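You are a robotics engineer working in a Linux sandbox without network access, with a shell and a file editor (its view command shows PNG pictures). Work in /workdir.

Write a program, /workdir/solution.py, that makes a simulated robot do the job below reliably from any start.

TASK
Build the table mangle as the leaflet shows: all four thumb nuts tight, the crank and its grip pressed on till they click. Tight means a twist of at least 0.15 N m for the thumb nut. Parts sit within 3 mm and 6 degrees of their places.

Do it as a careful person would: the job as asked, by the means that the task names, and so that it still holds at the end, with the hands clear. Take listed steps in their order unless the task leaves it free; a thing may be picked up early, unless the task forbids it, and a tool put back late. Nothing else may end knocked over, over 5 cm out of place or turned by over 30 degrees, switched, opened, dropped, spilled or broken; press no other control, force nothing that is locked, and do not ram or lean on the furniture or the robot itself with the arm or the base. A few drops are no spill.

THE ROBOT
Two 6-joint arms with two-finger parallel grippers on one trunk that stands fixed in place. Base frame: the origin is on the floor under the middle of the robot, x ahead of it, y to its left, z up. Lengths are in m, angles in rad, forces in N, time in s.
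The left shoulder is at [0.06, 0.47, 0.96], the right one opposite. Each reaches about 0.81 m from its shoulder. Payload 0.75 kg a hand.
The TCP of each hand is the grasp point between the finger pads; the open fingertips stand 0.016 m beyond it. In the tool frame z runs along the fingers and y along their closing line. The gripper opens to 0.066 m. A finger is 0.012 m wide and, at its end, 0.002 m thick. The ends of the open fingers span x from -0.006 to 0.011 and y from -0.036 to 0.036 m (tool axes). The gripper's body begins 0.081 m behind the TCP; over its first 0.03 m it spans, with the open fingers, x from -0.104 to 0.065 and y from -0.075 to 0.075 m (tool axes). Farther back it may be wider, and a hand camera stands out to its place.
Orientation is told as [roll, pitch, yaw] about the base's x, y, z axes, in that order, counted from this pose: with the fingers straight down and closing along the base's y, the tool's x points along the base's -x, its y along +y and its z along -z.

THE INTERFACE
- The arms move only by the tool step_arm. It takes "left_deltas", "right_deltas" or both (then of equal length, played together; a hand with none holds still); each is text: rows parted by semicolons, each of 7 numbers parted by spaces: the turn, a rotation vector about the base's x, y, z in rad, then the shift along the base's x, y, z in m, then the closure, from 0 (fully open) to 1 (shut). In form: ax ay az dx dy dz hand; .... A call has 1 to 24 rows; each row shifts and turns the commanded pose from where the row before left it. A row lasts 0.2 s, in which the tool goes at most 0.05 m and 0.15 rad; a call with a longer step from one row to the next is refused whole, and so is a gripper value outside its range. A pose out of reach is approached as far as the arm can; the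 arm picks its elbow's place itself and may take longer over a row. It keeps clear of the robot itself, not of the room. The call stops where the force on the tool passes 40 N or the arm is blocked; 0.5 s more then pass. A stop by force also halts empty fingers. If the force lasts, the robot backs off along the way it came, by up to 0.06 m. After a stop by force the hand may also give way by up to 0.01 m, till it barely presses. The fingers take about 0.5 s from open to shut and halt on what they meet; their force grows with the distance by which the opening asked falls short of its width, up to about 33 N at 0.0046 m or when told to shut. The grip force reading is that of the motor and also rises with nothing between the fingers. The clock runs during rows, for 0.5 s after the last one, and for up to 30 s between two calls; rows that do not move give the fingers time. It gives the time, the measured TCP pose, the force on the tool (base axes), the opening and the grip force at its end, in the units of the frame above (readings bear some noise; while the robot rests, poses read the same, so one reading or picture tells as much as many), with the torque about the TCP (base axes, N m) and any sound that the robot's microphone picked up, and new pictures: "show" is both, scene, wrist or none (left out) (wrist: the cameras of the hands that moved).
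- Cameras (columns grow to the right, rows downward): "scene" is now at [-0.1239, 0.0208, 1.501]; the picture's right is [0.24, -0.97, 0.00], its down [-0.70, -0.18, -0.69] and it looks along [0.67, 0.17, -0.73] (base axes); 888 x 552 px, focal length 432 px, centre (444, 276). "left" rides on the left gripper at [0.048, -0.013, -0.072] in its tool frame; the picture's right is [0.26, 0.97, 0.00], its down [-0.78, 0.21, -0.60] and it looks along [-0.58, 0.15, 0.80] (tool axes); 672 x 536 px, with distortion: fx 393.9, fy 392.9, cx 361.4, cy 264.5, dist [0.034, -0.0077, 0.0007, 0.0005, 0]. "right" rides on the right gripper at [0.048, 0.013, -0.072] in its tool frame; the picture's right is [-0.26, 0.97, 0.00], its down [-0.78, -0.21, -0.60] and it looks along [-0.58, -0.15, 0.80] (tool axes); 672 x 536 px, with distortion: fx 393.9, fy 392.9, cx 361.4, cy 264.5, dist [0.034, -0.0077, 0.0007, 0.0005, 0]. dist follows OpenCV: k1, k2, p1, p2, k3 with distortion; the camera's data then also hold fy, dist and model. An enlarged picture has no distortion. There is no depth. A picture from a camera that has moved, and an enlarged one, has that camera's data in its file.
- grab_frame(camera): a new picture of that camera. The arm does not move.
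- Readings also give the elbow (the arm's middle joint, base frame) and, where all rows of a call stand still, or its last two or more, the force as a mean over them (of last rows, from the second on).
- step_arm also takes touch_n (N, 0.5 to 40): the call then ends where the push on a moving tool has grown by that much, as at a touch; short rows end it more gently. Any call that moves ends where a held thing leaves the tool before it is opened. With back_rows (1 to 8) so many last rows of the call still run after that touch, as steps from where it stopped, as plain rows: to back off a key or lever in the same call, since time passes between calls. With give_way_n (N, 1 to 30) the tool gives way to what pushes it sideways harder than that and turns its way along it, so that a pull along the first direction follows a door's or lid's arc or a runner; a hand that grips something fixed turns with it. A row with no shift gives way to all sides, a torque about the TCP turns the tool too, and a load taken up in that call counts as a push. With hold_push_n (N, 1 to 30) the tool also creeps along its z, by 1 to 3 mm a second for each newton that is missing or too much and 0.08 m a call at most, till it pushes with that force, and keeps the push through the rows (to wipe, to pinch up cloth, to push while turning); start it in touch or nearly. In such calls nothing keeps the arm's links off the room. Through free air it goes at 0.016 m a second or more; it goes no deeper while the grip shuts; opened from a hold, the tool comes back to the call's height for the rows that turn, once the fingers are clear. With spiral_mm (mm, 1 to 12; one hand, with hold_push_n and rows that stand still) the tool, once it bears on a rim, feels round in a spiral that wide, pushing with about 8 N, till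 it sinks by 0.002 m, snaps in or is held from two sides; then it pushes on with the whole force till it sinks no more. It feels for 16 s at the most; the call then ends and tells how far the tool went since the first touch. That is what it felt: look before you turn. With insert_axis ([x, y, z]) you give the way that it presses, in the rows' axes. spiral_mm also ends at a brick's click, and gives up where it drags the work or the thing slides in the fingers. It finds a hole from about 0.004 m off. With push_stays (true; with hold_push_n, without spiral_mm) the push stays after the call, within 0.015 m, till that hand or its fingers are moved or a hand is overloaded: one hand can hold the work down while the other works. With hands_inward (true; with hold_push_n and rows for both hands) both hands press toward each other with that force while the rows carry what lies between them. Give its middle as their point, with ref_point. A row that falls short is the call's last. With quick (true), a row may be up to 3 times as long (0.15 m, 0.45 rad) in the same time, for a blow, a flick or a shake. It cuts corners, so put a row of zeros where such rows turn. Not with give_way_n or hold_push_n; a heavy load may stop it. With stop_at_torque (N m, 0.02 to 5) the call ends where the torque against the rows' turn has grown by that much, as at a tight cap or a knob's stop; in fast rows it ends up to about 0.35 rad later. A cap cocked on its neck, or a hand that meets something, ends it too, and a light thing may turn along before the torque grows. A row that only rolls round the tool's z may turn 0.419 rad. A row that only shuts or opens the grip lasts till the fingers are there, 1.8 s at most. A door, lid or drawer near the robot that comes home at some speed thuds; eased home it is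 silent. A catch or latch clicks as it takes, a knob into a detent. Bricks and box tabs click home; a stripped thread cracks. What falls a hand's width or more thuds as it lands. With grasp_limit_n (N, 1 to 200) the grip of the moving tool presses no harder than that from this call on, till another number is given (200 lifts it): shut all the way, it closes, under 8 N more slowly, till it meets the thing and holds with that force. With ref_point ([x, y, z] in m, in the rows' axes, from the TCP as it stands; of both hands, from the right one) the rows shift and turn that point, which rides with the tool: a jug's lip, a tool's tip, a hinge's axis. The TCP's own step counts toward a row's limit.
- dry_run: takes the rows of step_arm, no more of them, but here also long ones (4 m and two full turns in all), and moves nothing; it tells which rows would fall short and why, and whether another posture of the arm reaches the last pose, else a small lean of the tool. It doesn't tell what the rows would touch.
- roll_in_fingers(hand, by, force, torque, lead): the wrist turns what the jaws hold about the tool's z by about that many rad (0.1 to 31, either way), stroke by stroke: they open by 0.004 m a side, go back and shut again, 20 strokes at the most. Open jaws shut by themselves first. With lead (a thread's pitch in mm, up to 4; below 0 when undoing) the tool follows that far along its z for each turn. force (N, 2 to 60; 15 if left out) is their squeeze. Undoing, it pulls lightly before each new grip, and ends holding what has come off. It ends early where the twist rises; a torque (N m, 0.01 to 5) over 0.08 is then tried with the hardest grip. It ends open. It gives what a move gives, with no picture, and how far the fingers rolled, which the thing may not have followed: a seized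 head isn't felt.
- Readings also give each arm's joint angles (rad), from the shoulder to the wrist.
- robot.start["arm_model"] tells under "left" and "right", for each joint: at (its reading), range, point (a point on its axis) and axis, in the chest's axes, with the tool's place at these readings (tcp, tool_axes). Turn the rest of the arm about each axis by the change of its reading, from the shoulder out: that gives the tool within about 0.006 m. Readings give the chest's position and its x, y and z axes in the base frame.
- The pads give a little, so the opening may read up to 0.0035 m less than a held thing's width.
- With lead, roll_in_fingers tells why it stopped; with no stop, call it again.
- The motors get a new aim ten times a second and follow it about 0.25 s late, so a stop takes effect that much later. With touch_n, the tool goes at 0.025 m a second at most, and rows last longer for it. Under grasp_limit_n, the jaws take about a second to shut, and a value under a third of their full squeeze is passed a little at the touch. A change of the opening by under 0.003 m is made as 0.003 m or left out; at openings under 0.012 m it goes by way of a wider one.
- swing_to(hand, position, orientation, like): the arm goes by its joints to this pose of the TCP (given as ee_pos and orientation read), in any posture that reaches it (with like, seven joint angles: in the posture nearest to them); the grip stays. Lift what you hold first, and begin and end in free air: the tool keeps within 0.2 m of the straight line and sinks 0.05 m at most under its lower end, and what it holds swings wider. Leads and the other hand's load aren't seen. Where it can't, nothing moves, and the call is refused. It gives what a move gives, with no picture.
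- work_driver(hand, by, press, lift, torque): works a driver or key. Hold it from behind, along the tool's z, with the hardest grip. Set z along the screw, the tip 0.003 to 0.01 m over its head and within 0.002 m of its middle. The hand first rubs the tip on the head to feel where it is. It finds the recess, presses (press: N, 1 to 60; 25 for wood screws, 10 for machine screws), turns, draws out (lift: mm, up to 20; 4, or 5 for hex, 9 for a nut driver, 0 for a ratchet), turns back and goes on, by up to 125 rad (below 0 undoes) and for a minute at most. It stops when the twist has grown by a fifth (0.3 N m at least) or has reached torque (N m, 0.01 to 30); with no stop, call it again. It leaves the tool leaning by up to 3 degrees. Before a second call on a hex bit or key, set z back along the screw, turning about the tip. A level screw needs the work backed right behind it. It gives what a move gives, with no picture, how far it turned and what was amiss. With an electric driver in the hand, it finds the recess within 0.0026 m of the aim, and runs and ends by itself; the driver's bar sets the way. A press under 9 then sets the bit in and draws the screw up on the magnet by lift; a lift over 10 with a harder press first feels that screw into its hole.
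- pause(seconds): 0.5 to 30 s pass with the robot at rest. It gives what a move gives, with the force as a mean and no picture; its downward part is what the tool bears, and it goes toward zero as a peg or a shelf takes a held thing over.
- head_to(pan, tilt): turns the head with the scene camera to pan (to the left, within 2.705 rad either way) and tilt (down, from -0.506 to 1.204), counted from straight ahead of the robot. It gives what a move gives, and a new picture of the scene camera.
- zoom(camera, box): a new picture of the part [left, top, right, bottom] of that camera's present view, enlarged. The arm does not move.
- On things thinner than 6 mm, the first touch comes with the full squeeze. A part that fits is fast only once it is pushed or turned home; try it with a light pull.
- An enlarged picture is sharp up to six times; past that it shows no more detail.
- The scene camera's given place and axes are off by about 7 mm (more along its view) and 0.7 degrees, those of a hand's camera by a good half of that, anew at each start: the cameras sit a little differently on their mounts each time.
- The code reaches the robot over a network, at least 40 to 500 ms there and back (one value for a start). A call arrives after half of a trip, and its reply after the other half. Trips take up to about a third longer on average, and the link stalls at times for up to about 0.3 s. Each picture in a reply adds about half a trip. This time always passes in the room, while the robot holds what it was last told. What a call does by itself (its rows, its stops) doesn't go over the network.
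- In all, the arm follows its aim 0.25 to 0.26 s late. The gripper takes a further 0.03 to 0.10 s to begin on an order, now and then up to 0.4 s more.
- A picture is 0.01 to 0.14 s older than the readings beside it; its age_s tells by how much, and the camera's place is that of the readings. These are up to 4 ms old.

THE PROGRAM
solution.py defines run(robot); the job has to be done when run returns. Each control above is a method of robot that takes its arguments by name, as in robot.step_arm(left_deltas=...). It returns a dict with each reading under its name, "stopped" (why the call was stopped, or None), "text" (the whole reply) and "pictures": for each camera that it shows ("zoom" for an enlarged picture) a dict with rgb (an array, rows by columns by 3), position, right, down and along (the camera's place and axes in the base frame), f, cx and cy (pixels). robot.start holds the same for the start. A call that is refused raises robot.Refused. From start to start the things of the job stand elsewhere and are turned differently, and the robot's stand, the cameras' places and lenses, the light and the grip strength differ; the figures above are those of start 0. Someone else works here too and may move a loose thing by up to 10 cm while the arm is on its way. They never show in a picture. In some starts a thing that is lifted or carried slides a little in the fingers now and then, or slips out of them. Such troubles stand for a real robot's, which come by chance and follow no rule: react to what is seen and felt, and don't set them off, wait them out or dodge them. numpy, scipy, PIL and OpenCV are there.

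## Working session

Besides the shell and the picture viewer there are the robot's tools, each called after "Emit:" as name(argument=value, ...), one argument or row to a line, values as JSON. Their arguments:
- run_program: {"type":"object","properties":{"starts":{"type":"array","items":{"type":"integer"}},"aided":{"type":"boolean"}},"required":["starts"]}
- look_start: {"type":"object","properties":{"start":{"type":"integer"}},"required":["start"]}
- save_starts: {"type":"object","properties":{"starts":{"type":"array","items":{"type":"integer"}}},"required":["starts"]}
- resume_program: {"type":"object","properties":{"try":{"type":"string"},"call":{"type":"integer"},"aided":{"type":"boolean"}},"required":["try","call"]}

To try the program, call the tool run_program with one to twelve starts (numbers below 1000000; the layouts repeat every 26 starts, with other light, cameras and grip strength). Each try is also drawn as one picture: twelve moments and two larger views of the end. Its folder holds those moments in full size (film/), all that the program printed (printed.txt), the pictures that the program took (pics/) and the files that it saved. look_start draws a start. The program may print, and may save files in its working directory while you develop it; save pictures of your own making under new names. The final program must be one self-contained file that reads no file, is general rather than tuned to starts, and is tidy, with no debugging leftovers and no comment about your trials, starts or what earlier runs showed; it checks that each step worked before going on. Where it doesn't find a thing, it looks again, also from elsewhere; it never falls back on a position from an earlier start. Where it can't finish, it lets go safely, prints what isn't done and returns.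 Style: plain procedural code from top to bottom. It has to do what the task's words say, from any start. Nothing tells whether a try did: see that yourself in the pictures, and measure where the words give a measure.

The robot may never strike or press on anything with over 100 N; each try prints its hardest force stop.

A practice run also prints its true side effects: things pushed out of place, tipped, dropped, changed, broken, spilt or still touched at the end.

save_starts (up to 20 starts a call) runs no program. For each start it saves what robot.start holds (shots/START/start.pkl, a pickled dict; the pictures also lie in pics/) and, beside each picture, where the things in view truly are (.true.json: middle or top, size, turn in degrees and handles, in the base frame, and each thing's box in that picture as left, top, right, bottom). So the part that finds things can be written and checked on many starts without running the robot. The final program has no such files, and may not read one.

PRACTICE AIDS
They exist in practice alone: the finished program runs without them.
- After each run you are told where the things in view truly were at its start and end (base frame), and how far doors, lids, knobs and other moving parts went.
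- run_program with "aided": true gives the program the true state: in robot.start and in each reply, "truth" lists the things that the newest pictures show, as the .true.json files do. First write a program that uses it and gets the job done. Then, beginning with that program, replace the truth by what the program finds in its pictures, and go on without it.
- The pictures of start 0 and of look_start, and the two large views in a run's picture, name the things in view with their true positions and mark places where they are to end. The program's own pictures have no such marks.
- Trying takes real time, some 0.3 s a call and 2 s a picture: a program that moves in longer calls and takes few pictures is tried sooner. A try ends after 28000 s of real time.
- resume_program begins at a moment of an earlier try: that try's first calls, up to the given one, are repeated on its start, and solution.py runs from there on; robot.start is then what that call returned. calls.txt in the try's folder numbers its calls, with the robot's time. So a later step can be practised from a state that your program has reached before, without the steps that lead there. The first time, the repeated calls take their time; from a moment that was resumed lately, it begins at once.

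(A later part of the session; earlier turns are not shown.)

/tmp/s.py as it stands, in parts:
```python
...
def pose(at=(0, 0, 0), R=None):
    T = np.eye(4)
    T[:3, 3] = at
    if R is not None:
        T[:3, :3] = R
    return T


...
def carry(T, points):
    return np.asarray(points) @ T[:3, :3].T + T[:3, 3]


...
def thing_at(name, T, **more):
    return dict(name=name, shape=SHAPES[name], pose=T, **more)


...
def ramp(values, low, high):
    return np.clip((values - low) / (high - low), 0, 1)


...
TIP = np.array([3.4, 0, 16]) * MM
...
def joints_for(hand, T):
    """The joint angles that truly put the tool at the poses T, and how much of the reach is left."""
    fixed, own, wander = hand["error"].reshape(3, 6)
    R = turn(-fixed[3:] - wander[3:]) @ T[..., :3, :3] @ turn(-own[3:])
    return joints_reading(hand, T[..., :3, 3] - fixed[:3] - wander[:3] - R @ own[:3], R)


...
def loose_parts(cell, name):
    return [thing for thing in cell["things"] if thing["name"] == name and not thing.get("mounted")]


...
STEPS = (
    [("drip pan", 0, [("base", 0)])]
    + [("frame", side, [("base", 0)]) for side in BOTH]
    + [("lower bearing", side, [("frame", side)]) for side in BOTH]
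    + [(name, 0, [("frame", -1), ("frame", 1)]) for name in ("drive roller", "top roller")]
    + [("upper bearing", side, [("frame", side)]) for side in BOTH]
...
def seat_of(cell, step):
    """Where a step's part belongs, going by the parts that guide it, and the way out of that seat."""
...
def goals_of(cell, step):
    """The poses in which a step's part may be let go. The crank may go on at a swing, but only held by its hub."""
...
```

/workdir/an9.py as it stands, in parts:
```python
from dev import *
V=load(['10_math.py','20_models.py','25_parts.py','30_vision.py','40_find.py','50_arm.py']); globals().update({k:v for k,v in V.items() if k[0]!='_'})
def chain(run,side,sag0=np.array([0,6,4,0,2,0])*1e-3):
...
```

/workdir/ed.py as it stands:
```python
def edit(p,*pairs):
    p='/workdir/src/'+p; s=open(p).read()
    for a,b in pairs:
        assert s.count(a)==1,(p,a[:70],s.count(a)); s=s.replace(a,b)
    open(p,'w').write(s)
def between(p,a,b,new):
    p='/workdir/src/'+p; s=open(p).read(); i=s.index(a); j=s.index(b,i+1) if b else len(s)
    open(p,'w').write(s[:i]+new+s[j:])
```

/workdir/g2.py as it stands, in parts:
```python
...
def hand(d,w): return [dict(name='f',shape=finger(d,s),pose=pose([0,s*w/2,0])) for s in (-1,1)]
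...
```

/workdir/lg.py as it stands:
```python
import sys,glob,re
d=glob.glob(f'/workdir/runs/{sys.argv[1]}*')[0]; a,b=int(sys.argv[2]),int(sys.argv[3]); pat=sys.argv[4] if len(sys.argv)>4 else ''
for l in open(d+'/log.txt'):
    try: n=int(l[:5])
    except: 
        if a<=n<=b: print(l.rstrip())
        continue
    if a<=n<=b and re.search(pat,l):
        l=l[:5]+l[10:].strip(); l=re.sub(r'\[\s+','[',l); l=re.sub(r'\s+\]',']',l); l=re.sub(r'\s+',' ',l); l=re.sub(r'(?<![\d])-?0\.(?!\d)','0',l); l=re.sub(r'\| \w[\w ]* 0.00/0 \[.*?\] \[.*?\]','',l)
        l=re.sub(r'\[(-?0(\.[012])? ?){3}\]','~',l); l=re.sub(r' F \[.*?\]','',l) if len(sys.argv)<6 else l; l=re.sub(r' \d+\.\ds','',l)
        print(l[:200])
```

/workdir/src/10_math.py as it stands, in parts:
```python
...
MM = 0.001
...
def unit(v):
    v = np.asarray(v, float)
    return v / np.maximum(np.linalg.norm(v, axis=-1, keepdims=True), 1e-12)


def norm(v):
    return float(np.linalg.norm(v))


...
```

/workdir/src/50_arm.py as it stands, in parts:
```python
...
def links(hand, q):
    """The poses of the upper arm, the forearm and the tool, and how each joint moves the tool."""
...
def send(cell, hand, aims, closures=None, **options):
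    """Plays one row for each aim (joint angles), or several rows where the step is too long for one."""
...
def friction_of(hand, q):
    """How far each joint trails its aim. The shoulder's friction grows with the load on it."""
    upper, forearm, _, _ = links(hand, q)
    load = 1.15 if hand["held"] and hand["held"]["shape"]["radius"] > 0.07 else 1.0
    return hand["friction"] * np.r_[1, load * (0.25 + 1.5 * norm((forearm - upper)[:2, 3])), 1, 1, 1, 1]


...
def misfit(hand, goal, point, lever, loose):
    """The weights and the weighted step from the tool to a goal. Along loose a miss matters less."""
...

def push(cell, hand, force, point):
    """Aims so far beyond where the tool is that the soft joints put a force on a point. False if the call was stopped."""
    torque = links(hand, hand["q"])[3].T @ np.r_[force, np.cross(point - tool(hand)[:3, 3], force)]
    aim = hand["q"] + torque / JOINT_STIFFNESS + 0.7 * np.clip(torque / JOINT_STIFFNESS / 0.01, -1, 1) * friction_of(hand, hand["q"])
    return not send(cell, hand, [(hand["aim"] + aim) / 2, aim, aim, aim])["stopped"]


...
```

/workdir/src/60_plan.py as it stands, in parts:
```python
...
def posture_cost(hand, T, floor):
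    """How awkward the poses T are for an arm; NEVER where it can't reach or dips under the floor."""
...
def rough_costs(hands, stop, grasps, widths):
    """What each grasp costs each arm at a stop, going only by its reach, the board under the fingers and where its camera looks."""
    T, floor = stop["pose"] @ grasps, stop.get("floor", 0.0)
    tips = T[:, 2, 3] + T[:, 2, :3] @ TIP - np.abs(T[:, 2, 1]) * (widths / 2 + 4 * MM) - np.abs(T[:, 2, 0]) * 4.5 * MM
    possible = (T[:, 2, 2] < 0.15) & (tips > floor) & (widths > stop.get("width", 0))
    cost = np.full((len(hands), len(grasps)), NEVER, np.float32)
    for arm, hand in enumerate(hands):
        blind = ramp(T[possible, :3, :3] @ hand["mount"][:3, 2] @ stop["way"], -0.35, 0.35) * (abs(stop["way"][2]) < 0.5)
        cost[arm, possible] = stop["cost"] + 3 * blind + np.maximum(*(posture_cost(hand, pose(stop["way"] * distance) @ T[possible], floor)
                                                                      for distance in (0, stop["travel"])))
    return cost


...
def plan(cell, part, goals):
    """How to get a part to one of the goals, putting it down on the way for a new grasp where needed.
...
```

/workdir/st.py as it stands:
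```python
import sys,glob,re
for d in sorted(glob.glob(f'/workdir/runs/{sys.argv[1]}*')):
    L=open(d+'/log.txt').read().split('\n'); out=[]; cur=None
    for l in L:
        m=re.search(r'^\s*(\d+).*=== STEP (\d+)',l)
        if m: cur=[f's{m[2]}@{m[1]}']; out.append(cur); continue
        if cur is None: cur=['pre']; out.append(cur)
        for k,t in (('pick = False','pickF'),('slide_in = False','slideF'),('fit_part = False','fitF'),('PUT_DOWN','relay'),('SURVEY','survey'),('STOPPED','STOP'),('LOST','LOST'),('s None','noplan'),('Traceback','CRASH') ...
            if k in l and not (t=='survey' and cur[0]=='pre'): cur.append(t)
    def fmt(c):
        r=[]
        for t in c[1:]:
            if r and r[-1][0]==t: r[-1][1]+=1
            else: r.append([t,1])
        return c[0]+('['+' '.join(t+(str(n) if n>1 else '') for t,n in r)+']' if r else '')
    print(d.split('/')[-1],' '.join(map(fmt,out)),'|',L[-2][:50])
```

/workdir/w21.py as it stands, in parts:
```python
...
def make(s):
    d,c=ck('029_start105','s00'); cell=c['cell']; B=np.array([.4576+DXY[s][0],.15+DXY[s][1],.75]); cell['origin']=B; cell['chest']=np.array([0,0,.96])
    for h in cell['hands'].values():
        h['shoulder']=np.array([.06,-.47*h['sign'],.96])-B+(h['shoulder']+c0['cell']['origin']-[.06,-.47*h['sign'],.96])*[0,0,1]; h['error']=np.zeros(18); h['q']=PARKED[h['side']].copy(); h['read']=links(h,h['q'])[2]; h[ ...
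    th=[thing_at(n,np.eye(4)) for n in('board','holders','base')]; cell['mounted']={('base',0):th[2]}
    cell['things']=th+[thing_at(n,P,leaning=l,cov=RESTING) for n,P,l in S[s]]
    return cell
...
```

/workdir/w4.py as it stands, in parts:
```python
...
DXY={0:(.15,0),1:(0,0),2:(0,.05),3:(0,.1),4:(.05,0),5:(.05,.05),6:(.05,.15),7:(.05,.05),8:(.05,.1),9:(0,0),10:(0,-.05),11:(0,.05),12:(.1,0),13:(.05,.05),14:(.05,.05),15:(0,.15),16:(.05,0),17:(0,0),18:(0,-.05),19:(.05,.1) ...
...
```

```bash
cd /workdir && tail -28 runs/036_start1/log.txt; tail -5 runs/036_start1/calls.txt | cut -c1-250; grep -l "hold_push" *.py src/*.py runs/*/calls.txt 2>/dev/null | head -20; ls
```

```text
  80  172     dz [-0.2  0.   0.3  0.1 -0.3 -1.1  0.2 -0.4  0.8  0.5]
  80  172     dyaw [-1.  0.  0.  0.  0. -2.  6. -4.  2.  0.]
  89  211  SEQ 20x0.05 mean [ 0.1  2.  -0.1  0.   0.2  0. ] sd [0.6 0.5 0.5 1.  0.7 0.9] cum sd [0.4 0.5 0.4 0.9 0.6 0.9]
  89  211     dx [ 0.2  0.3  0.5 -0.6 -0.2  0.7 -0.9  0.8]
  89  211     dy [2.  1.6 1.3 2.2 1.9 1.3 2.6 2.9]
  89  211     dz [ 0.  -0.9 -0.4  0.2  0.4 -0.8  0.7 -0.1]
  89  211     dyaw [ 0.  0. -2.  0.  0.  1.  1.  0.]
  98  220  SEQ 1x3 mean [ 0.   2.9 -0.1  0.  -0.2  0. ] sd [0.5 0.6 0.8 1.  1.1 1.1] cum sd [0.6 0.5 0.6 0.8 0.9 0.9]
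  98  220     dx [ 0.  -0.6 -0.8  0.8  0.6  0.4  0.3 -0.4]
  98  220     dy [1.7 2.5 3.5 2.6 2.7 3.2 3.1 3.8]
  98  220     dz [-1.5 -0.2  1.  -0.6  0.7 -1.   0.5  0.5]
  98  220     dyaw [-2.  0.  0.  0.  1. -1.  2.  0.]
 107  229  SEQ touch mean [-0.1  0.9 -0.   0.2  0.  -0.2] sd [0.1 0.5 0.4 0.7 0.5 0.4] cum sd [0.1 0.3 0.4 0.6 0.3 0.4]
 107  229     dx [-0.1  0.  -0.2 -0.2 -0.2  0.1  0.  -0.2]
 107  229     dy [1.1 0.2 0.6 1.7 0.8 0.9 0.3 1.6]
 107  229     dz [-0.4  0.2 -0.2 -0.8  0.1  0.3  0.1  0.4]
 107  229     dyaw [ 0.  0. -1. -1.  0.  0.  0.  0.]
 116  238  SEQ giveway mean [0.  1.  0.  0.  0.1 0.2] sd [0.2 0.4 0.5 0.  0.3 0.7] cum sd [0.2 0.3 0.3 0.  0.3 0.6]
 116  238     dx [ 0.  -0.1  0.4  0.2  0.   0.  -0.2  0. ]
 116  238     dy [0.8 0.7 1.  0.8 1.  1.  2.  0.4]
 116  238     dz [-0.8  0.4  0.4 -0.3  0.3 -0.7  0.4  0.3]
 116  238     dyaw [0. 0. 2. 0. 0. 0. 0. 0.]
 121  243  SEQ hold mean [-0.1  0.7 -0.3  0.   0.  -0.5] sd [0.2 0.1 0.5 0.  1.4 0.9] cum sd [0.1 0.1 0.3 0.  1.  0.6]
 121  243     dx [ 0.1 -0.4  0.1 -0.2]
 121  243     dy [0.6 0.6 0.9 0.8]
 121  243     dz [-1.1 -0.2  0.   0. ]
 121  243     dyaw [-2.  0.  0.  0.]
 121  243  END real 218 cpu 38
117 239.1 s step_arm
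118 240.1 s step_arm
119 241.1 s step_arm
120 242.0 s step_arm
121 243.0 s step_arm
x5.py
an1.py
an10.py
an11.py
an12.py
an2.py
an3.py
an4.py
an5.py
an6.py
an7.py
an8.py
an9.py
ba.pkl
ba.py
build.py
cal1.pkl
cal1.py
chk.py
dev.py
dv.py
e1.py
e2.py
e3.py
e4.py
e5.py
e6.py
ed.py
g1.py
g2.py
g3.py
lay.py
lay2.py
lg.py
lk.py
log.txt
mkck.py
mkscenes.py
models_par.py
mont.py
mv.py
obs6.pkl
ov.py
ov1.py
ov2.py
pics
reg.pkl
runs
scenes.pkl
shots
solution.py
src
src_bak1
src_bak2
st.py
start0
t1.py
t2.py
t3.py
t9.py
tri.py
w1.py
w10.py
w11.py
w12.py
w13.py
w14.py
w15.py
w16.py
w17.py
w18.py
w19.py
w2.py
w20.py
w21.py
w22.py
w23.py
w24.py
w25.py
w26.py
w27.py
w28.py
w29.py
w3.py
w30.py
w31.py
w32.py
w33.py
w34.py
w35.py
w36.py
w37.py
w38.py
w39.py
w4.py
w40.py
w41.py
w42.py
w43.py
w44.py
w45.py
w46.py
w47.py
w48.py
w49.py
w5.py
w50.py
w51.py
w52.py
w53.py
w54.py
w55.py
w56.py
w57.py
w58.py
w59.py
w6.py
w60.py
w61.py
w62.py
w63.py
w64.py
w65.py
w66.py
w7.py
w8.py
w9.py
w9p.py
x1.py
x2.py
x3.py
x4.py
x5.py
x6.py
```

```bash
cd /workdir && cat w21.py build.py mkck.py dv.py; ls runs/035_start274/ck* runs/035_start263/ck* runs/035_start266/ck* runs/035_start283/ck* | tr '\n' ' ' | sed 's#runs/035_start##g'
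```

```text
from dv import *
from w4 import DXY
import copy
S=pickle.load(open('scenes.pkl','rb'))
d,c0=ck('029_start105','s00'); 
S[1]=[(t['name'],t['pose'],t['leaning']) for t in c0['cell']['things'][3:]]
S[24]=S[12]
def make(s):
    d,c=ck('029_start105','s00'); cell=c['cell']; B=np.array([.4576+DXY[s][0],.15+DXY[s][1],.75]); cell['origin']=B; cell['chest']=np.array([0,0,.96])
    for h in cell['hands'].values():
        h['shoulder']=np.array([.06,-.47*h['sign'],.96])-B+(h['shoulder']+c0['cell']['origin']-[.06,-.47*h['sign'],.96])*[0,0,1]; h['error']=np.zeros(18); h['q']=PARKED[h['side']].copy(); h['read']=links(h,h['q'])[2]; h['width']=OPENING
    th=[thing_at(n,np.eye(4)) for n in('board','holders','base')]; cell['mounted']={('base',0):th[2]}
    cell['things']=th+[thing_at(n,P,leaning=l,cov=RESTING) for n,P,l in S[s]]
    return cell
if __name__=='__main__':
  last=int(os.environ.get('LAST',18)); only=os.environ.get('ONLY')
  for s in [int(a) for a in sys.argv[1:]] or sorted(S):
    cell=make(s); out=[]; t0=time.time()
    for i,step in enumerate(STEPS[:last]):
        parts=loose_parts(cell,step[0]); part=None; txt=''; t=time.time()
        if not parts: out.append('%d:MISSING'%i); part=thing_at(step[0],np.eye(4)); cell['things'].append(part)
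        elif only and str(i) not in only.split(','): part=parts[0]
        else:
          for rep in range(4):
            routes=[(r,p) for p in ([part] if part else parts) for r in [V['plan'].__closure__[2].cell_contents(cell,p,goals_of(cell,step)) if 0 else plan(cell,p,goals_of(cell,step))] if r]
            if not routes: txt+='NONE'; part=part or parts[0]; break
            r,part=min(routes,key=lambda o:o[0]['cost']+o[1]['leaning'])
            if rep==0: txt+='%.0f'%r['cost']
            txt+=r['hand']['side'][0]
            if 'turn' in r['stop']: break
            part['pose']=r['stop']['pose']; part['leaning']=False
          out.append('%d:%s%s'%(i,txt,'(%.0fs)'%(time.time()-t) if time.time()-t>6 else ''))
        part.update(pose=seat_of(cell,step)[0],mounted=True); cell['mounted'][step[:2]]=part
    print(s,' '.join(out),'%.0fs'%(time.time()-t0),flush=True)
import sys,glob,os
a=dict(x.split('=') for x in sys.argv[1:] if '=' in x)
s=''.join(open(f).read() for f in sorted(glob.glob('/workdir/src/[0-9][0-9]_*.py')))
if 'final' not in sys.argv:
    r=a.get('resume')
    if r:
        run,tag=r.split(':'); r=os.path.abspath(sorted(glob.glob(glob.glob(f'/workdir/runs/{run}*')[0]+f'/ck_*{tag}.pkl'))[-1]); print(r)
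    tr=[n for n in ("pick","confirm","put_down","fit_part","offer","line_up","slide_in","survey","scout","search_bench","screw_on","press_home","hold_down","hang_crank","set_aside","study","insert","reach_for") if f'def {n}(' in s]
    s+=f'\nDEV_RESUME={r!r}\nDEV_LAST={int(a.get("last",99))}\nDEV_SCRIPT={a.get("script")!r}\nDEV_CAP={int(a.get("cap",6500))}\nDEV_SKIP=[{a.get("skip","")}]\nDEV_TRACE={tr!r}\n'+open('/workdir/src/devtail.py').read()
open(a.get('out','/workdir/solution.py'),'w').write(s); compile(s,'solution.py','exec')
from dv import *
run,call,index=sys.argv[1],int(sys.argv[2]),int(sys.argv[3]); d=glob.glob(f'runs/{run}*')[0]
cell=dload(d+'/lk/%04d.pkl'%(call+1))['cell']
with open(d+'/ck_%04d_x%d.pkl'%(call,call),'wb') as f:
    class P(strip(cell)):
        def persistent_id(s,o): return 'robot' if o is cell['robot'] and o is not None else super().persistent_id(o)
    cell['robot']=Counted.__new__(Counted); P(f).dump(dict(cell=cell,index=index,calls=call))
print('ok')
from dev import *
import time
os.system('python build.py out=/tmp/s.py'); V={}; exec(open('/tmp/s.py').read(),V); globals().update({k:v for k,v in V.items() if k[0]!='_'})
def ck(run,tag): 
    d=glob.glob(f'runs/{run}*')[0]; return d,dload(sorted(glob.glob(d+f'/ck_*{tag}.pkl'))[-1])
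def pics(d): return sorted(glob.glob(d+'/pics/*.png'),key=lambda f:int(os.path.basename(f).split('_')[0]))
263/ck_0023_s00.pkl 263/ck_0084_s01.pkl 263/ck_0116_s02.pkl 263/ck_0159_s03.pkl 263/ck_0214_s04.pkl 263/ck_0276_s05.pkl 263/ck_0337_s06.pkl 263/ck_0393_s07.pkl 263/ck_0430_s08.pkl 263/ck_0462_s09.pkl 263/ck_0531_s10.pkl 263/ck_0587_s11.pkl 263/ck_0649_s12.pkl 263/ck_0811_s13.pkl 263/ck_0914_s14.pkl 263/ck_1006_s15.pkl 263/ck_1100_s16.pkl 263/ck_1679_end.pkl 266/ck_0025_s00.pkl 266/ck_0102_s01.pkl 266/ck_0138_s02.pkl 266/ck_0171_s03.pkl 266/ck_0211_s04.pkl 266/ck_0250_s05.pkl 266/ck_0310_s06.pkl 266/ck_0362_s07.pkl 266/ck_0392_s08.pkl 266/ck_0444_s09.pkl 266/ck_0521_s10.pkl 266/ck_0559_s11.pkl 266/ck_0610_s12.pkl 266/ck_0715_s13.pkl 266/ck_0799_s14.pkl 266/ck_0895_s15.pkl 266/ck_0992_s16.pkl 266/ck_1004_end.pkl 274/ck_0023_s00.pkl 274/ck_0096_s01.pkl 274/ck_0136_s02.pkl 274/ck_0173_s03.pkl 274/ck_0211_s04.pkl 274/ck_0253_s05.pkl 274/ck_0317_s06.pkl 274/ck_0379_s07.pkl 274/ck_0418_s08.pkl 274/ck_0456_s09.pkl 274/ck_0529_s10.pkl 274/ck_0575_s11.pkl 274/ck_0626_s12.pkl 274/ck_0732_s13.pkl 274/ck_0822_s14.pkl 274/ck_0959_s15.pkl 274/ck_1054_s16.pkl 274/ck_1452_end.pkl 283/ck_0023_s00.pkl 283/ck_0225_s01.pkl 283/ck_0272_s02.pkl 283/ck_0311_s03.pkl 283/ck_0360_s04.pkl 283/ck_0398_s05.pkl 283/ck_0516_s06.pkl 283/ck_0595_s07.pkl 283/ck_0633_s08.pkl 283/ck_0676_s09.pkl 283/ck_0745_s10.pkl 283/ck_0842_s11.pkl 283/ck_1268_s12.pkl 283/ck_1402_s13.pkl 283/ck_1537_s14.pkl 283/ck_1682_s15.pkl 283/ck_1871_end.pkl 
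```

```bash
cd /workdir && cp -r src src_bak3 && python - <<'E'
from ed import *
edit('60_plan.py',
("""        cost[arm, possible] = stop["cost"] + 3 * blind + np.maximum(*(posture_cost(hand, pose(stop["way"] * distance) @ T[possible], floor)
                                                                      for distance in (0, stop["travel"])))""",
"""        stretched = ramp(joints_for(hand, T[possible])[1], 0.075, 0.015) ** 2 * (abs(stop["way"][2]) < 0.5)
        cost[arm, possible] = stop["cost"] + 3 * blind + 12 * stretched + np.maximum(
            *(posture_cost(hand, pose(stop["way"] * distance) @ T[possible], floor) for distance in (0, stop["travel"])))"""),
('''going only by its reach, the board under the fingers and where its camera looks."""''','''going only by its reach and the board under the fingers.

    For a way in from the side it also counts where the camera looks, and that a stretched arm is unsteady.
    """'''))
E
cat > w67.py <<'E'
from w21 import *
for s in [int(a) for a in sys.argv[1:]] or sorted(S):
    cell=make(s); out=[]
    for i,step in enumerate(STEPS):
        parts=loose_parts(cell,step[0]); part=parts[0] if parts else None
        if part is None: part=thing_at(step[0],np.eye(4)); cell['things'].append(part); out.append('%d MISSING'%i) if i>15 else 0
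        elif i>=16:
          txt=''; t=time.time()
          for rep in range(4):
            r=plan(cell,part,goals_of(cell,step))
            if not r: txt+='NONE'; break
            if rep==0: txt+='%4.1f'%r['cost']
            txt+=r['hand']['side'][0]
            if 'turn' in r['stop']:
                T=r['stop']['pose']@r['grasp']; txt+=' left %3.0f z %s sw %4.0f gy %.0f'%(joints_for(r['hand'],T)[1]*1000,np.round(T[:3,2]*10).astype(int),np.degrees(np.arctan2(r['stop']['turn'][0,2],r['stop']['turn'][2,2])),carry(r['grasp'],TIP)[1]*1000); break
            part['pose']=r['stop']['pose']; part['leaning']=False
          out.append('%-55s'%('%s(%.0fs)'%(txt,time.time()-t)))
        part.update(pose=seat_of(cell,step)[0],mounted=True); cell['mounted'][step[:2]]=part
    print('%2d'%s,DXY[s],' | '.join(out),flush=True)
E
(python w67.py 0 1 2 3 4 5 6 7 8 9 10 11 12 > /tmp/a.txt 2>&1 &) ; sleep 8; python w67.py 13 14 15 16 17 18 19 20 21 22 23 24 25 > /tmp/b.txt 2>&1; sleep 20; cat /tmp/a.txt /tmp/b.txt
```

```text
 0 (0.15, 0) 23.3rr left  35 z [ 8  3 -5] sw -135 gy -4(3s)          |  5.9r left  46 z [ 7  3 -7] sw  -60 gy -28(0s)         
 1 (0, 0) 14.0rr left 120 z [ 8  3 -5] sw -135 gy -4(6s)          |  0.8r left 110 z [ 7  2 -7] sw  -60 gy -22(0s)         
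 2 (0, 0.05)  1.8r left  70 z [ 0 10 -2] sw    0 gy -9(0s)           |  0.7r left  66 z [ 7  2 -7] sw  -45 gy -22(0s)         
 3 (0, 0.1)  4.9l left 140 z [ 9  3 -2] sw -120 gy -6(0s)           |  1.9r left  74 z [ 6  5 -6] sw  -45 gy -21(1s)         
 4 (0.05, 0)  6.9r left  95 z [ 8  3 -5] sw -135 gy -4(0s)           |  0.6r left  83 z [ 7  2 -7] sw  -45 gy -22(0s)         
 5 (0.05, 0.05)  9.9r left  52 z [ 8  3 -5] sw -135 gy -4(1s)           |  1.5r left  68 z [ 7  3 -7] sw  -45 gy -21(0s)         
 6 (0.05, 0.15) 14.0ll left  70 z [ 7  6 -4] sw  -30 gy -9(3s)          |  3.4l left 102 z [ 5  2 -9] sw  -30 gy -22(1s)         
 7 (0.05, 0.05)  3.4r left  74 z [ 2  9 -2] sw  120 gy -9(0s)           |  3.4r left  68 z [ 7  3 -7] sw  -60 gy -21(0s)         
 8 (0.05, 0.1) 21.7rlr left  58 z [ 4  9 -3] sw  -30 gy -9(18s)        |  5.0r left  53 z [ 6  5 -6] sw  -90 gy -28(0s)         
 9 (0, 0) 10.4lr left  87 z [ 0  8 -6] sw    0 gy -9(2s)          |  0.6r left 110 z [ 7  2 -7] sw  -45 gy -22(0s)         
10 (0, -0.05)  8.3r left 164 z [ 8  3 -5] sw -135 gy -4(2s)           |  0.7r left 152 z [ 7  2 -7] sw  -45 gy -22(0s)         
11 (0, 0.05)  3.9l left  91 z [ 9  3 -2] sw  -75 gy -10(2s)          |  1.0r left  66 z [ 7  2 -7] sw  -30 gy -22(0s)         
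12 (0.1, 0) 15.2rr left  67 z [ 8  3 -5] sw -135 gy -4(4s)          |  1.8r left  76 z [ 4  6 -7] sw  -30 gy -20(0s)         
13 (0.05, 0.05)  8.2l left  64 z [ 8  3 -5] sw -120 gy -4(2s)           |  1.6r left  68 z [ 7  3 -7] sw  -30 gy -21(0s)         
14 (0.05, 0.05) 12.8lr left  57 z [ 9  3 -2] sw    0 gy -4(14s)         |  3.3r left  68 z [ 7  3 -7] sw  -60 gy -21(0s)         
15 (0, 0.15)  7.7r left  49 z [ 4  9 -3] sw  105 gy -9(0s)           |  2.2l left 191 z [ 7  0 -7] sw  -45 gy -29(1s)         
16 (0.05, 0) 10.3lr left  84 z [ 1  9 -5] sw    0 gy -9(1s)          |  0.8r left  83 z [ 7  2 -7] sw  -45 gy -22(0s)         
17 (0, 0) 10.4lr left  87 z [ 0  8 -6] sw    0 gy -9(2s)          |  0.5r left 110 z [ 7  2 -7] sw  -45 gy -22(0s)         
18 (0, -0.05)  7.7r left 164 z [ 8  3 -5] sw -135 gy -4(1s)           |  0.7r left 152 z [ 7  2 -7] sw  -45 gy -22(0s)         
19 (0.05, 0.1)  5.1r left  58 z [ 4  9 -3] sw  105 gy -9(0s)           |  3.9r left  57 z [ 3  8 -6] sw  -30 gy -27(1s)         
20 (0, -0.05) 12.4lr left 127 z [ 0 10  0] sw    0 gy -8(7s)          |  4.3r left 158 z [ 7  2 -7] sw  -60 gy -22(0s)         
21 (0, 0.1)  3.9l left 136 z [ 9  3 -2] sw -105 gy -10(1s)          |  2.0r left  74 z [ 6  5 -6] sw  -45 gy -21(0s)         
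22 (0.1, 0.1) 21.2rll left  90 z [ 9  3 -2] sw    0 gy -4(12s)        |  9.5rl left  89 z [ 7  0 -7] sw  -60 gy -22(1s)        
23 (0.05, -0.05) 11.2rr left  76 z [ 0  8 -6] sw    0 gy -9(3s)          |  0.8r left 123 z [ 7  2 -7] sw  -45 gy -22(0s)         
24 (0.15, -0.05) 15.6rr left  72 z [ 8  3 -5] sw -135 gy -4(2s)          |  1.8r left  63 z [ 4  6 -7] sw  -30 gy -20(0s)         
25 (0.05, 0.1) 23.3llr left  58 z [ 4  9 -3] sw  -30 gy -9(20s)        |  3.7l left 121 z [ 7  0 -7] sw  -30 gy -22(0s)         
```

```bash
cd /workdir && head -12 src/10_math.py && python - <<'E'
from ed import *
edit('50_arm.py',
('''def push(cell, hand, force, point):''',
'''def take_lead(cell, hand, way):
    """Leads each joint by most of its friction, in the direction that takes the tool along a way. Gives those directions."""
    lead = np.sign(np.linalg.solve(links(hand, hand["q"])[3], np.r_[way, 0, 0, 0]))
    send(cell, hand, [hand["q"] + 0.8 * lead * friction_of(hand, hand["q"])])
    return lead


def creep(cell, hand, lead, advance, goal, point):
    """One short step that also draws a point of the tool toward the line through a goal. Gives how far ahead it aimed.

    No joint turns back, so each keeps its lead and follows closely.
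    """
    way = unit(advance)
    weights, miss = misfit(hand, goal, point, 0.03, way)
    aside = miss[:3] - way * (miss[:3] @ way)
    wanted = np.r_[weights[:3, :3] @ advance + aside * min(0.6, MM / (norm(aside) + 1e-9)), 0.25 * miss[3:]]
    J = weights @ links(hand, hand["q"])[3]
    change = lead * nnls(np.vstack([J * lead, 0.01 * np.eye(6)]), np.r_[wanted, np.zeros(6)])[0]
    send(cell, hand, [hand["aim"] + change])
    return np.linalg.solve(weights[:3, :3], J[:3] @ change) @ way


def push(cell, hand, force, point):'''))
E
python lg.py 035_start283 842 1010 | cut -c1-190 | head -150
```

```text
"""Builds the table mangle from the parts on the bench.

Every part has a solid model. Pictures are matched against the models' edges, which tells where
the parts lie, where the hands truly are and how a part sits in the fingers.
"""
import os
from itertools import product

os.environ.setdefault("OPENBLAS_NUM_THREADS", "1")

import cv2
import numpy as np
 842 look l [1.2 -0.2 -0.3] [0.2 0 0.4] | buffer 0.78/91 [0.6 -0.8 2.8] [-0.1 -0.4 -0.1]
 842 seated True [5.6 92. 142.3] [0.6 1.1 0.3] seat [4.9 92.9 139.5] [0.6 1.4 0.3]
 842 fit_part = True
 842 === STEP 11 ('top bar', 0) real 1596 cpu 250
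 842 plan top bar [-75.4 179.6 -0.6] [1.3 -0.3 90.4] left cost 1.0 n1 w16 z@pick [3. 0 -9.] z@stop [0 -3. -9.] goal
 842 PICK
 842 REACH_FOR
 843 fingers 66.0 -> 65.9 0.1
 844 move l 14 by [-92. 85.2 -140.2] miss [-1.1 -1.4 0.7]
 844 CONFIRM
 846 look l [-0.3 -0.5 0.2] [-0.3 -0.8 -0.9] | top bar 0.64/783 [1.7 0.1 -0.1] [0.2 0.7 0.3]
 846 confirm = True
 847 fingers 30.0 -> 29.8 0.1
 848 move l 6 by [13.8 2.4 -29.2] miss [-0.1 0.1 -1.3]
 850 look l [-0.8 0.1 0.8] [-0.3 0.1 -0.2] | top bar 0.59/839 ~ ~
 852 settle [1.2 -0.2 0.4 0.2 -0.1 0.1] -> 0.5 in 2
 853 move l 3 by [5. 0.6 -15.6] miss [-2.2 0.5 0.3]
 855 look l [0.2 -0.1 0.6] ~ | top bar 0.58/731 ~ ~
 860 settle [2.2 -0.4 -0.9 -0.1 -0.2 -0.1] -> 1.6 in 5
 860 reach_for = True
 861 fingers 0.0 -> 15.4 32.5
 862 move l 8 by [0 0 45.] miss [-1.6 1. -3.8]
 864 look l [-0.1 -0.7 -0.6] ~ | held 0.56/761 [-1.2 0 -0.3] [0.4 -0.4 -0.3]
 864 pick = True
 864 plan top bar [-74.4 179.4 40.4] [1.8 0.4 90.8] left cost 0.1 n1 w16 z@pick [3. 0 -10.] z@stop [0 -3. -9.] goal
 864 FIT_PART
 864 INSERT
 866 move l 31 by [80.8 -180. 158.9] miss [0.4 0.4 -3.5]
 868 look l [-0.6 -0.4 -3.] [1.2 -0.6 0.4] | held 0.35/973 [-0.7 -0.2 -0.8] [0.2 -0.7 0] | frame 0.51/198 [0.3 0.6 0] [-0.2 0.1 -0.3] | frame 0.50/355 ~ [0.6 0 0.1]
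 868 OFFER
 869 move l 2 by [0.2 -0.4 -7.4] miss [0.4 0.3 2.5]
 871 look l [-0.7 -0.5 -0.5] ~ | held 0.39/976 [-1.2 -0.1 -0.5] [-0.3 -0.1 0.1] | frame 0.50/203 ~ ~ | frame 0.50/346 ~ ~
 871 LINE_UP
 871 line_up = True
 872 move l 3 by [0.4 1.2 -12.] miss [0.6 -0.3 1.4]
 874 look l [-0.2 0.1 0.9] ~ | held 0.38/945 [0.2 -0.1 -0.4] [-0.2 0.5 0.1] | frame 0.48/186 ~ ~ | frame 0.51/312 ~ ~
 874 LINE_UP
 878 settle [-0.5 -0.3 -0.8 -1.2 0.6 0.3] -> 0.6 in 4
 880 look l [-0.6 0.7 -0.1] ~ | held 0.39/937 [6.2 0.1 -1.] [1.3 0.8 -0.5] | frame 0.46/184 ~ ~ | frame 0.51/313 ~ ~
 885 settle [1. -6.9 -0.2 -1.2 -2.4 -0.1] -> 1.4 in 5
 887 look l ~ ~ | held 0.39/929 ~ [-0.3 0.2 0.2] | frame 0.48/180 ~ ~ | frame 0.37/292 ~ ~
 889 settle [-1.3 -0.2 0.2 0 0.4 -0.3] -> 0.6 in 2
 891 look l ~ ~ | held 0.39/932 ~ ~ | frame 0.50/174 ~ ~ | frame 0.49/293 ~ ~
 891 line_up = True
 891 offer = True
 891 SLIDE_IN
 892 move l 5 by [0.3 -0.4 -10.] miss [0.2 -1.1 -3.8] C
 895 look l [-0.8 0.6 -0.2] ~ | held 0.40/900 ~ [0.4 0.7 0] | frame 0.40/193 ~ ~ | frame 0.35/268 ~ ~
 895 slide_to 8.0 True [-0.7 -0.1 4.3]
 896 move l 2 by [0.3 0.5 -5.8] miss [-0.6 -0.3 6.3] C
 899 look l [-0.5 0 -0.5] ~ | held 0.42/880 [-0.5 0 -0.4] [-0.3 1.8 0] | frame 0.38/194 ~ ~ | frame 0.35/257 ~ ~
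 900 move l 21 by [1.1 0.7 -2.5] miss [0 -0.3 2.2] C
 900 rub [0.2 -0.5 4.9]
 901 move l 2 by [0 0.3 -7.4] miss [0.5 -1. 7.] C
 904 look l [-0.7 0.2 -0.5] ~ | held 0.42/884 [-0.3 0 -0.2] [0.2 2. 0] | frame 0.38/193 ~ ~ | frame 0.32/244 ~ ~
 905 move l 2 by [0 0 3.] miss [0 0.3 -2.2] C
 907 look l ~ ~ | held 0.42/881 ~ ~ | frame 0.38/194 ~ ~ | frame 0.34/249 ~ ~
 907 LINE_UP
 912 settle [-0.1 0.4 0.5 -2.2 0.6 -0.2] -> 0.8 in 5
 914 look l [-0.7 -0.1 -0.6] ~ | held 0.40/890 ~ [-0.3 0.9 -0.1] | frame 0.43/176 ~ ~ | frame 0.38/249 ~ ~
 915 settle [1. -0.1 0.2 -1. 0 -0.1] -> 0.6 in 1
 917 look l ~ ~ | held 0.40/904 ~ ~ | frame 0.54/156 ~ ~ | frame 0.39/249 ~ ~
 917 line_up = True
 918 move l 3 by [0.2 0.1 -11.1] miss [1.2 -2.7 8.] C
 921 look l [-0.4 -0.1 -0.2] ~ | held 0.41/878 [0.3 0.1 -0.2] [0.3 2.2 0] | frame 0.34/212 ~ ~ | frame 0.29/236 ~ ~
 922 move l 21 by [-0.8 2.8 -2.5] miss [1.6 -2.3 2.8] C
 922 rub [1.6 -2.7 5.1]
 923 move l 3 by [-1.8 2.3 -9.6] miss [2.5 -3.5 9.3] C
 926 look l [-1.2 0.3 0] ~ | held 0.40/860 [-0.4 0 0.3] [0.3 2.6 -0.1] | frame 0.35/230 ~ ~ | frame 0.23/238 ~ ~
 926 slide_to -1.5 False [0.6 -4.4 5.1]
 926 slide_in = False
 927 move l 5 by [0 0 21.9] miss [0.8 -3.2 -2.2]
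 929 look l [0.2 -0.1 -0.6] ~ | held 0.37/884 [0.4 0.1 0.3] ~ | frame 0.49/230 [-0.3 0.2 0.1] ~ | frame 0.54/330 [-0.5 0.8 -0.1] [-0.1 -0.4 0]
 929 OFFER
 930 move l 2 by [-3. 8.5 3.1] miss [-3.1 -3.1 2.]
 932 look l [-0.6 -0.7 -0.5] ~ | held 0.42/891 [-0.3 -0.2 -0.5] [0 0.3 0] | frame 0.51/217 ~ ~ | frame 0.52/335 ~ ~
 932 LINE_UP
 933 settle [3.6 3.9 -0.7 0.1 0.1 0.7] -> 1.3 in 1
 935 look l [0.2 -0.1 -0.4] ~ | held 0.41/885 ~ ~ | frame 0.54/194 ~ ~ | frame 0.55/325 ~ ~
 935 line_up = True
 938 look l [-1. 0.1 0.5] ~ | held 0.40/872 ~ [-0.3 1.2 -0.1] | frame 0.56/167 ~ ~ | frame 0.56/307 ~ ~
 938 LINE_UP
 939 settle [0.1 -0.3 -0.6 -2.1 0.5 -0.3] -> 0.6 in 1
 941 look l [-0.2 -0.3 0.1] ~ | held 0.41/867 [0.1 0 0.3] [0.2 1.1 -0.1] | frame 0.55/171 ~ ~ | frame 0.56/308 ~ ~
 946 settle [0.4 0.2 -0.5 -2.1 -0.4 0] -> 1.2 in 5
 948 look l [-0.5 -0.9 -0.3] ~ | held 0.43/848 [0.9 0.1 -0.4] [0.2 0.9 -0.1] | frame 0.56/182 ~ ~ | frame 0.56/308 ~ ~
 952 settle [-0.3 0 -0.4 -1.5 -1. 0.1] -> 0.7 in 4
 954 look l [-0.6 -0.4 -0.1] ~ | held 0.42/823 [0.1 0.1 -0.3] [0.1 0.9 0] | frame 0.54/185 ~ ~ | frame 0.55/306 ~ ~
 959 settle [0.6 0.1 -0.4 -1.9 -0.6 -0.2] -> 0.9 in 5
 961 look l [-0.7 -1.2 -0.3] ~ | held 0.42/889 [-0.1 -0.2 -0.3] [0 -3.5 0.2] | frame 0.54/199 ~ ~ | frame 0.26/251 ~ ~
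 966 settle [0.6 2. 0.6 6.4 -0.2 0.7] -> 1.8 in 5
 968 look l [0.9 0.3 -0.2] ~ | held 0.42/888 [0 0 -0.3] [-0.3 -0.4 0] | frame 0.55/167 ~ ~ | frame 0.55/290 ~ ~
 973 settle [-0.5 -2.1 0.3 0 0.4 -0.4] -> 1.2 in 5
 975 look l [0 -0.1 -0.4] ~ | held 0.42/887 ~ ~ | frame 0.59/171 ~ ~ | frame 0.55/294 ~ ~
 975 line_up = True
 975 offer = True
 975 SLIDE_IN
 976 move l 4 by [-0.5 -1. -9.6] miss [0.1 1. 1.] C
 979 look l [-0.3 0 0.3] ~ | held 0.42/884 ~ ~ | frame 0.57/151 ~ ~ | frame 0.54/269 ~ ~
 979 slide_to 8.0 True [-0.4 0.9 10.1]
 980 move l 3 by [0.1 -1.2 -11.6] miss [1.1 -0.2 6.8] C
 983 look l [-0.5 0.3 -0.2] ~ | held 0.45/819 ~ [0.1 2.1 0] | frame 0.46/193 ~ ~ | frame 0.45/257 [0.1 -0.3 0] ~
 984 move l 21 by [-0.7 0.2 -2.5] miss [1.7 -0.5 2.8] C
 984 rub [1.8 -0.8 5.6]
 985 move l 2 by [-1.9 0.4 -8.1] miss [2.3 -0.3 7.2] C
 988 look l [-1.3 -0.2 -0.1] ~ | held 0.40/792 ~ [0.3 2.1 -0.2] | frame 0.43/199 ~ ~ | frame 0.32/255 ~ ~
 989 move l 2 by [0 0 3.] miss [-0.4 0 -2.] C
 991 look l [0.4 0.2 -0.1] ~ | held 0.42/792 ~ ~ | frame 0.42/194 ~ ~ | frame 0.40/255 ~ ~
 991 LINE_UP
 993 settle [-0.3 0.5 0.5 -2.3 -0.2 -0.4] -> 0.6 in 2
 995 look l [-0.5 -0.1 -0.3] ~ | held 0.43/807 ~ [0.1 0.4 0] | frame 0.43/171 ~ ~ | frame 0.46/258 ~ ~
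 998 settle [0.5 0.1 0.2 -0.9 0.2 0.5] -> 0.7 in 3
1000 look l [-0.2 -0.3 -0.1] ~ | held 0.43/830 ~ ~ | frame 0.48/155 ~ ~ | frame 0.51/264 ~ ~
1000 line_up = True
1001 move l 3 by [0 0.2 -12.3] miss [0.7 -0.6 7.5] C
1004 look l [-0.5 -0.8 -0.1] ~ | held 0.42/781 [0.1 0.1 -0.7] [0 2.1 0.2] | frame 0.42/194 ~ ~ | frame 0.41/245 ~ ~
1005 move l 21 by [-0.2 1.3 -2.5] miss [0.1 -0.4 3.3] C
1005 rub [1.1 -0.5 5.5]
1006 move l 3 by [-0.3 0.4 -10.] miss [1. -2. 9.1] C
1009 look l [-1.3 -0.4 -0.3] ~ | held 0.40/752 [0 0 -0.4] [0 2.2 0.2] | frame 0.35/219 ~ ~ | frame 0.33/229 ~ ~
1009 slide_to -1.5 False [0.9 -2.3 5.1]
1009 slide_in = False
1010 move l 5 by [0 0 21.9] miss [0.8 -1.7 0.7]
```

```bash
cd /workdir && python lg.py 035_start283 676 1270 "STEP|slide_to|slide_in|seated|plan|inspect|fit_part|SET_ASIDE|STOP|TEXT" | cut -c1-200; python st.py 035_start283 | cut -c1-200
```

```text
 676 seated True [3.9 93.3 116.3] [0.7 0.7 0.7] seat [4.5 92.9 116.1] [0.7 1.1 0.6]
 676 fit_part = True
 676 === STEP 9 ('buffer', -1) real 1232 cpu 207
 676 plan buffer [-107.9 -319.6 -0.1] [-0.3 -0.1 -47.] right cost 1.3 n1 w28 z@pick [5. -6. -6.] z@stop [8. 0 -7.] goal
 676 plan buffer [-172. -361. -0.1] [0 0 1.6] right cost 2.4 n1 w28 z@pick [-6. 0 -8.] z@stop [6. 0 -8.] goal
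 700 plan buffer [-114.3 -325.9 46.5] [-0.9 -0.2 -48.1] right cost 1.4 n1 w28 z@pick [5. -6. -7.] z@stop [7. 0 -7.] goal
 713 slide_to 12.0 True [0.5 2.9 12.6]
 716 slide_to 11.5 True [0.6 3.3 13.]
 740 slide_to -1.5 False [0.4 0.5 5.2]
 740 slide_in = True
 745 seated True [5.7 -95.7 144.8] [-0.1 0.4 -0.8] seat [4.8 -96.5 139.9] [-0.4 0.7 -0.4]
 745 fit_part = True
 745 === STEP 10 ('buffer', 1) real 1387 cpu 223
 745 plan buffer [-172.1 -361. 0] [-0.3 -0.1 1.2] right cost 6.1 n2 w28 z@pick [0 0 -10.] z@stop [0 0 -10.] [-175. -145. 0]
 748 plan buffer [-171.8 -367.9 -0.1] [-0.2 0 -178.7] right cost 6.1 n2 w28 z@pick [0 0 -10.] z@stop [0 0 -10.] [-175. -145. 0]
 760 plan buffer [-178. -367.1 42.7] [1.4 0.2 -177.9] right cost 6.1 n2 w28 z@pick [0 0 -10.] z@stop [0 0 -10.] [-175. -145. 0]
 769 plan buffer [-174.3 -144.3 0] [0 0 -90.] left cost 0.1 n1 w28 z@pick [0 -2. -10.] z@stop [2. 0 -10.] goal
 790 plan buffer [-174.6 -143.5 47.7] [0.8 0.3 -90.9] left cost 0.0 n1 w28 z@pick [0 -2. -10.] z@stop [2. 0 -10.] goal
 812 slide_to 12.0 True [0.7 -0.2 10.8]
 815 slide_to 11.5 True [0.5 -0.5 10.9]
 837 slide_to -1.5 False [0.9 -0.7 2.9]
 837 slide_in = True
 842 seated True [5.6 92. 142.3] [0.6 1.1 0.3] seat [4.9 92.9 139.5] [0.6 1.4 0.3]
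 842 fit_part = True
 842 === STEP 11 ('top bar', 0) real 1596 cpu 250
 842 plan top bar [-75.4 179.6 -0.6] [1.3 -0.3 90.4] left cost 1.0 n1 w16 z@pick [3. 0 -9.] z@stop [0 -3. -9.] goal
 864 plan top bar [-74.4 179.4 40.4] [1.8 0.4 90.8] left cost 0.1 n1 w16 z@pick [3. 0 -10.] z@stop [0 -3. -9.] goal
 895 slide_to 8.0 True [-0.7 -0.1 4.3]
 926 slide_to -1.5 False [0.6 -4.4 5.1]
 926 slide_in = False
 979 slide_to 8.0 True [-0.4 0.9 10.1]
1009 slide_to -1.5 False [0.9 -2.3 5.1]
1009 slide_in = False
1012 fit_part = False
1012 plan top bar [8.1 -6.8 185.5] [1.4 -0.4 0.5] left cost 0.4 n1 w16 z@pick [0 -6. -8.] z@stop [0 -6. -8.] goal
1031 slide_to 8.0 True [0.3 -1.4 9.4]
1060 slide_to -1.5 False [0.5 1.1 4.9]
1060 slide_in = False
1109 slide_to 8.0 True [-1.7 1.2 5.]
1118 slide_to -1.5 True [-0.4 1.9 -1.3]
1118 slide_in = True
1128 inspect top bar 0.52 ~ at [5.8 -1.4 168.5]
1128 seated False [5.5 -1.2 155.6] [0.6 1.6 -0.3] seat [6. -2.8 159.2] ~
1128 fit_part = False
1128 plan top bar [5.5 -1.2 155.6] [0.6 1.6 -0.3] left cost 0.5 n1 w16 z@pick [0 -5. -9.] z@stop [0 -5. -9.] goal
1153 plan top bar [6.1 0.2 194.4] [1.3 0.9 0.1] left cost 0.2 n1 w16 z@pick [0 -5. -9.] z@stop [0 -5. -9.] goal
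1191 slide_to 8.0 True [-1.2 0.4 6.2]
1195 slide_to -1.5 True [-1. 0.8 -1.4]
1195 slide_in = True
1205 inspect top bar 0.51 ~ at [5.4 -2.5 168.4]
1205 seated False [5.1 -2.3 155.5] [0.8 1.2 0.1] seat [6.2 -3. 159.2] ~
1205 fit_part = False
1205 plan top bar [5.1 -2.3 155.5] [0.8 1.2 0.1] left cost 0.5 n1 w16 z@pick [0 -3. -9.] z@stop [0 -3. -9.] goal
1228 plan top bar [7.2 -3.7 191.3] [0.7 1.3 0.4] left cost 0.3 n1 w16 z@pick [0 -3. -9.] z@stop [0 -3. -9.] goal
1254 slide_to 8.0 True [0.4 1.5 3.5]
1258 slide_to -1.5 True [0.2 1.1 -3.5]
1258 slide_in = True
1268 inspect top bar 0.55 ~ at [6.7 -2.2 168.]
1268 seated True [6.4 -2.1 155.1] [0.4 1.3 -0.2] seat [6.4 -2.9 159.2] [0 0 -0.4]
1268 fit_part = True
1268 === STEP 12 ('thumb nut', (-1, 1)) real 3072 cpu 383
1268 plan thumb nut [-210.5 -181.5 0.4] [0.5 0.3 1.9] left cost 1.0 n1 w22 z@pick [-4. -5. -8.] z@stop [4. -5. -8.] goal
1268 plan thumb nut [-129.6 -150.3 0] [0.1 0.4 -0.6] left cost 0.9 n1 w22 z@pick [6. 0 -8.] z@stop [4. -5. -8.] goal
1268 plan thumb nut [-135.3 -270. 0.7] [0.7 0.1 1.6] right cost 1.0 n1 w22 z@pick [5. -4. -8.] z@stop [4. 5. -8.] goal
1268 plan thumb nut [-131.2 395.4 6.6] [-6.5 -121.9 3.1] left cost 2.8 n1 w22 z@pick [6. -4. -7.] z@stop [10. 0 -2.] goal
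035_start283 pre s0@23[unseated fitF] s1@225 s2@272 s3@311 s4@360 s5@398 s6@516 s7@595 s8@633 s9@676 s10@745[pickF relay] s11@842[slideF2 fitF slideF unseated fitF unseated fitF] s12@1268 s13@1402[pic
```

```bash
cd /workdir && for r in runs/03[0-5]* runs/029*; do echo $r $(grep -h "seated" $r/log.txt | awk '{print}' | sed -n '10,12p' | sed 's/.*seated//' | sed -E 's/\[[^]]*\] seat/ seat/; s/\[[^]]*\] *$//' | tr -s ' ' | tr '\n' '|'); done
```

```text
runs/030_start105 True [ -0.9 -95.7 143.2] seat [ -1.2 -94.8 141.3] | True [ 0.3 94.6 142.7] seat [ -0.1 94.9 140.5] | True [ -0.2 0.5 159.9] seat [ -0.9 -0.2 159.2] |
runs/030_start130
runs/030_start137 True [ -0.3 -95.2 142.1] seat [ -0.9 -94.7 140.4] | True [ -0.2 94.6 142.7] seat [ -0.4 95. 140.1] | True [ -0.2 0.3 159.7] seat [ -0.9 0.2 159.2] |
runs/030_start152 True [ -0.1 -95.6 142.5] seat [ -0.6 -94.9 140.2] | True [ -0.4 94.6 142.5] seat [ -0.8 95.3 140.2] | True [ -1.5 0.4 159.3] seat [ -0.7 -0. 159.2] |
runs/031_start156 True [ -1.4 94.9 118.7] seat [ -0.8 94.9 117.6] | True [ -0.5 -94.3 141.5] seat [ -1.1 -94.7 140.7] | True [ -0.7 94. 143.6] seat [ -1.4 94.9 140.4] |
runs/031_start170
runs/031_start174 True [ -0.2 -94.2 144.8] seat [ -0.7 -94.7 141.4] | True [ 0.1 94. 143. ] seat [ -1. 95.2 140.7] | True [ -1.5 1.1 159.6] seat [ -0.8 0.3 159.2] |
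runs/031_start181 True [ -0.7 -94.8 143.5] seat [ -1. -94.5 140.8] | True [ 0.3 94.5 142.5] seat [ -0.5 95.5 140.3] | True [ -0.1 -0.1 159.7] seat [ -0.2 -0.1 159.2] |
runs/032_start208 True [ 0.8 -95.5 143.8] seat [ -0. -94.5 140.6] | True [ -0.3 95.6 144.3] seat [ -1.2 95.9 140.5] | True [ -1.3 -0.3 159.5] seat [ -0.6 -0.1 159.2] |
runs/032_start211 True [ -1. -95. 142.6] seat [ -1.3 -94.7 140.5] | True [ -0.1 94.4 143.1] seat [ -1. 95.3 140.6] | True [ -0.4 -1. 159.6] seat [ -1.3 -0.1 159.2] |
runs/032_start222 True [ 0.2 -95.5 145.7] seat [ -0.4 -94.4 141.6] | True [ 0.1 94.5 145. ] seat [ -0.2 95.5 140.6] | True [ 0.4 0.6 159.8] seat [ -0.5 -0.1 159.2] |
runs/032_start231 True [ -0.6 -94.7 145.9] seat [ -1.1 -95.9 141.1] | True [ -0.8 93.5 142. ] seat [ -0.8 94.3 140.7] | True [ -1.9 0.9 159.4] seat [ -1.2 0.1 159.2] |
runs/033_start222
runs/034_start222
runs/035_start263 True [ 0.1 -96. 143.3] seat [ -0.7 -95.2 140.5] | True [ 0.7 94.1 142.9] seat [ 0. 95.2 140.5] | True [ 0.2 -0.7 159.6] seat [ -0.8 -0.2 159.2] |
runs/035_start266 True [ 1.9 -95.9 141.1] seat [ 1.2 -95. 140.1] | True [ 1.3 95.8 140.2] seat [ 1.2 95.4 140. ] | True [ 2.4 0.8 159.5] seat [ 1.4 0.4 159.2] |
runs/035_start274 True [ -0.5 -95.4 145. ] seat [ -1. -94.8 140.8] | True [ -0.1 95.7 142.1] seat [ -0.7 95.6 140.3] | True [ -1.7 0.4 159.5] seat [ -0.7 0.1 159.2] |
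runs/035_start283 True [ 3.9 93.3 116.3] seat [ 4.5 92.9 116.1] | True [ 5.7 -95.7 144.8] seat [ 4.8 -96.5 139.9] | True [ 5.6 92. 142.3] seat [ 4.9 92.9 139.5] |
runs/029_start105 True [ -0.3 -95.3 118.2] seat [ -0.6 -94.9 118.3] | True [ -0.4 94.9 118.1] seat [ -0.1 94.7 117.4] | True [ -0.5 -95.4 143.3] seat [ -0.9 -94.9 141. ] |
runs/029_start107
runs/029_start116
runs/029_start127
```

```bash
cd /workdir && ls runs/035_start283 | head -40 | tr '\n' ' '; cat runs/035_start283/printed.txt | cut -c1-300 | tail -40; cat ov.py; S=.62 python ov.py 035_start283 898 1117 1128 1268
```

```text
calls.txt ck_0023_s00.pkl ck_0225_s01.pkl ck_0272_s02.pkl ck_0311_s03.pkl ck_0360_s04.pkl ck_0398_s05.pkl ck_0516_s06.pkl ck_0595_s07.pkl ck_0633_s08.pkl ck_0676_s09.pkl ck_0745_s10.pkl ck_0842_s11.pkl ck_1268_s12.pkl ck_1402_s13.pkl ck_1537_s14.pkl ck_1682_s15.pkl ck_1871_end.pkl film film.png lk log.txt moves.pkl ov pics printed.txt solution.py CRASH RuntimeError('time cap')
from dev import *
d=glob.glob(f'runs/{sys.argv[1]}*')[0]; ims=[]; lab=[]; S=float(os.environ.get('S',1))
F=sorted(glob.glob(d+'/ov/*.jpg')); N=np.array([int(f[-8:-4]) for f in F])
for a in sys.argv[2:]:
    k=np.abs(N-int(a)).argmin(); im=Image.open(F[k]); im=im.point(lambda v:255*(v/255)**.8); ims.append(im.resize((int(im.width*S),int(im.height*S)),Image.LANCZOS)); lab.append(N[k])
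sheet(ims,cols=min(len(ims),2 if S>.8 else 3 if S>.55 else 4),labels=lab)
```

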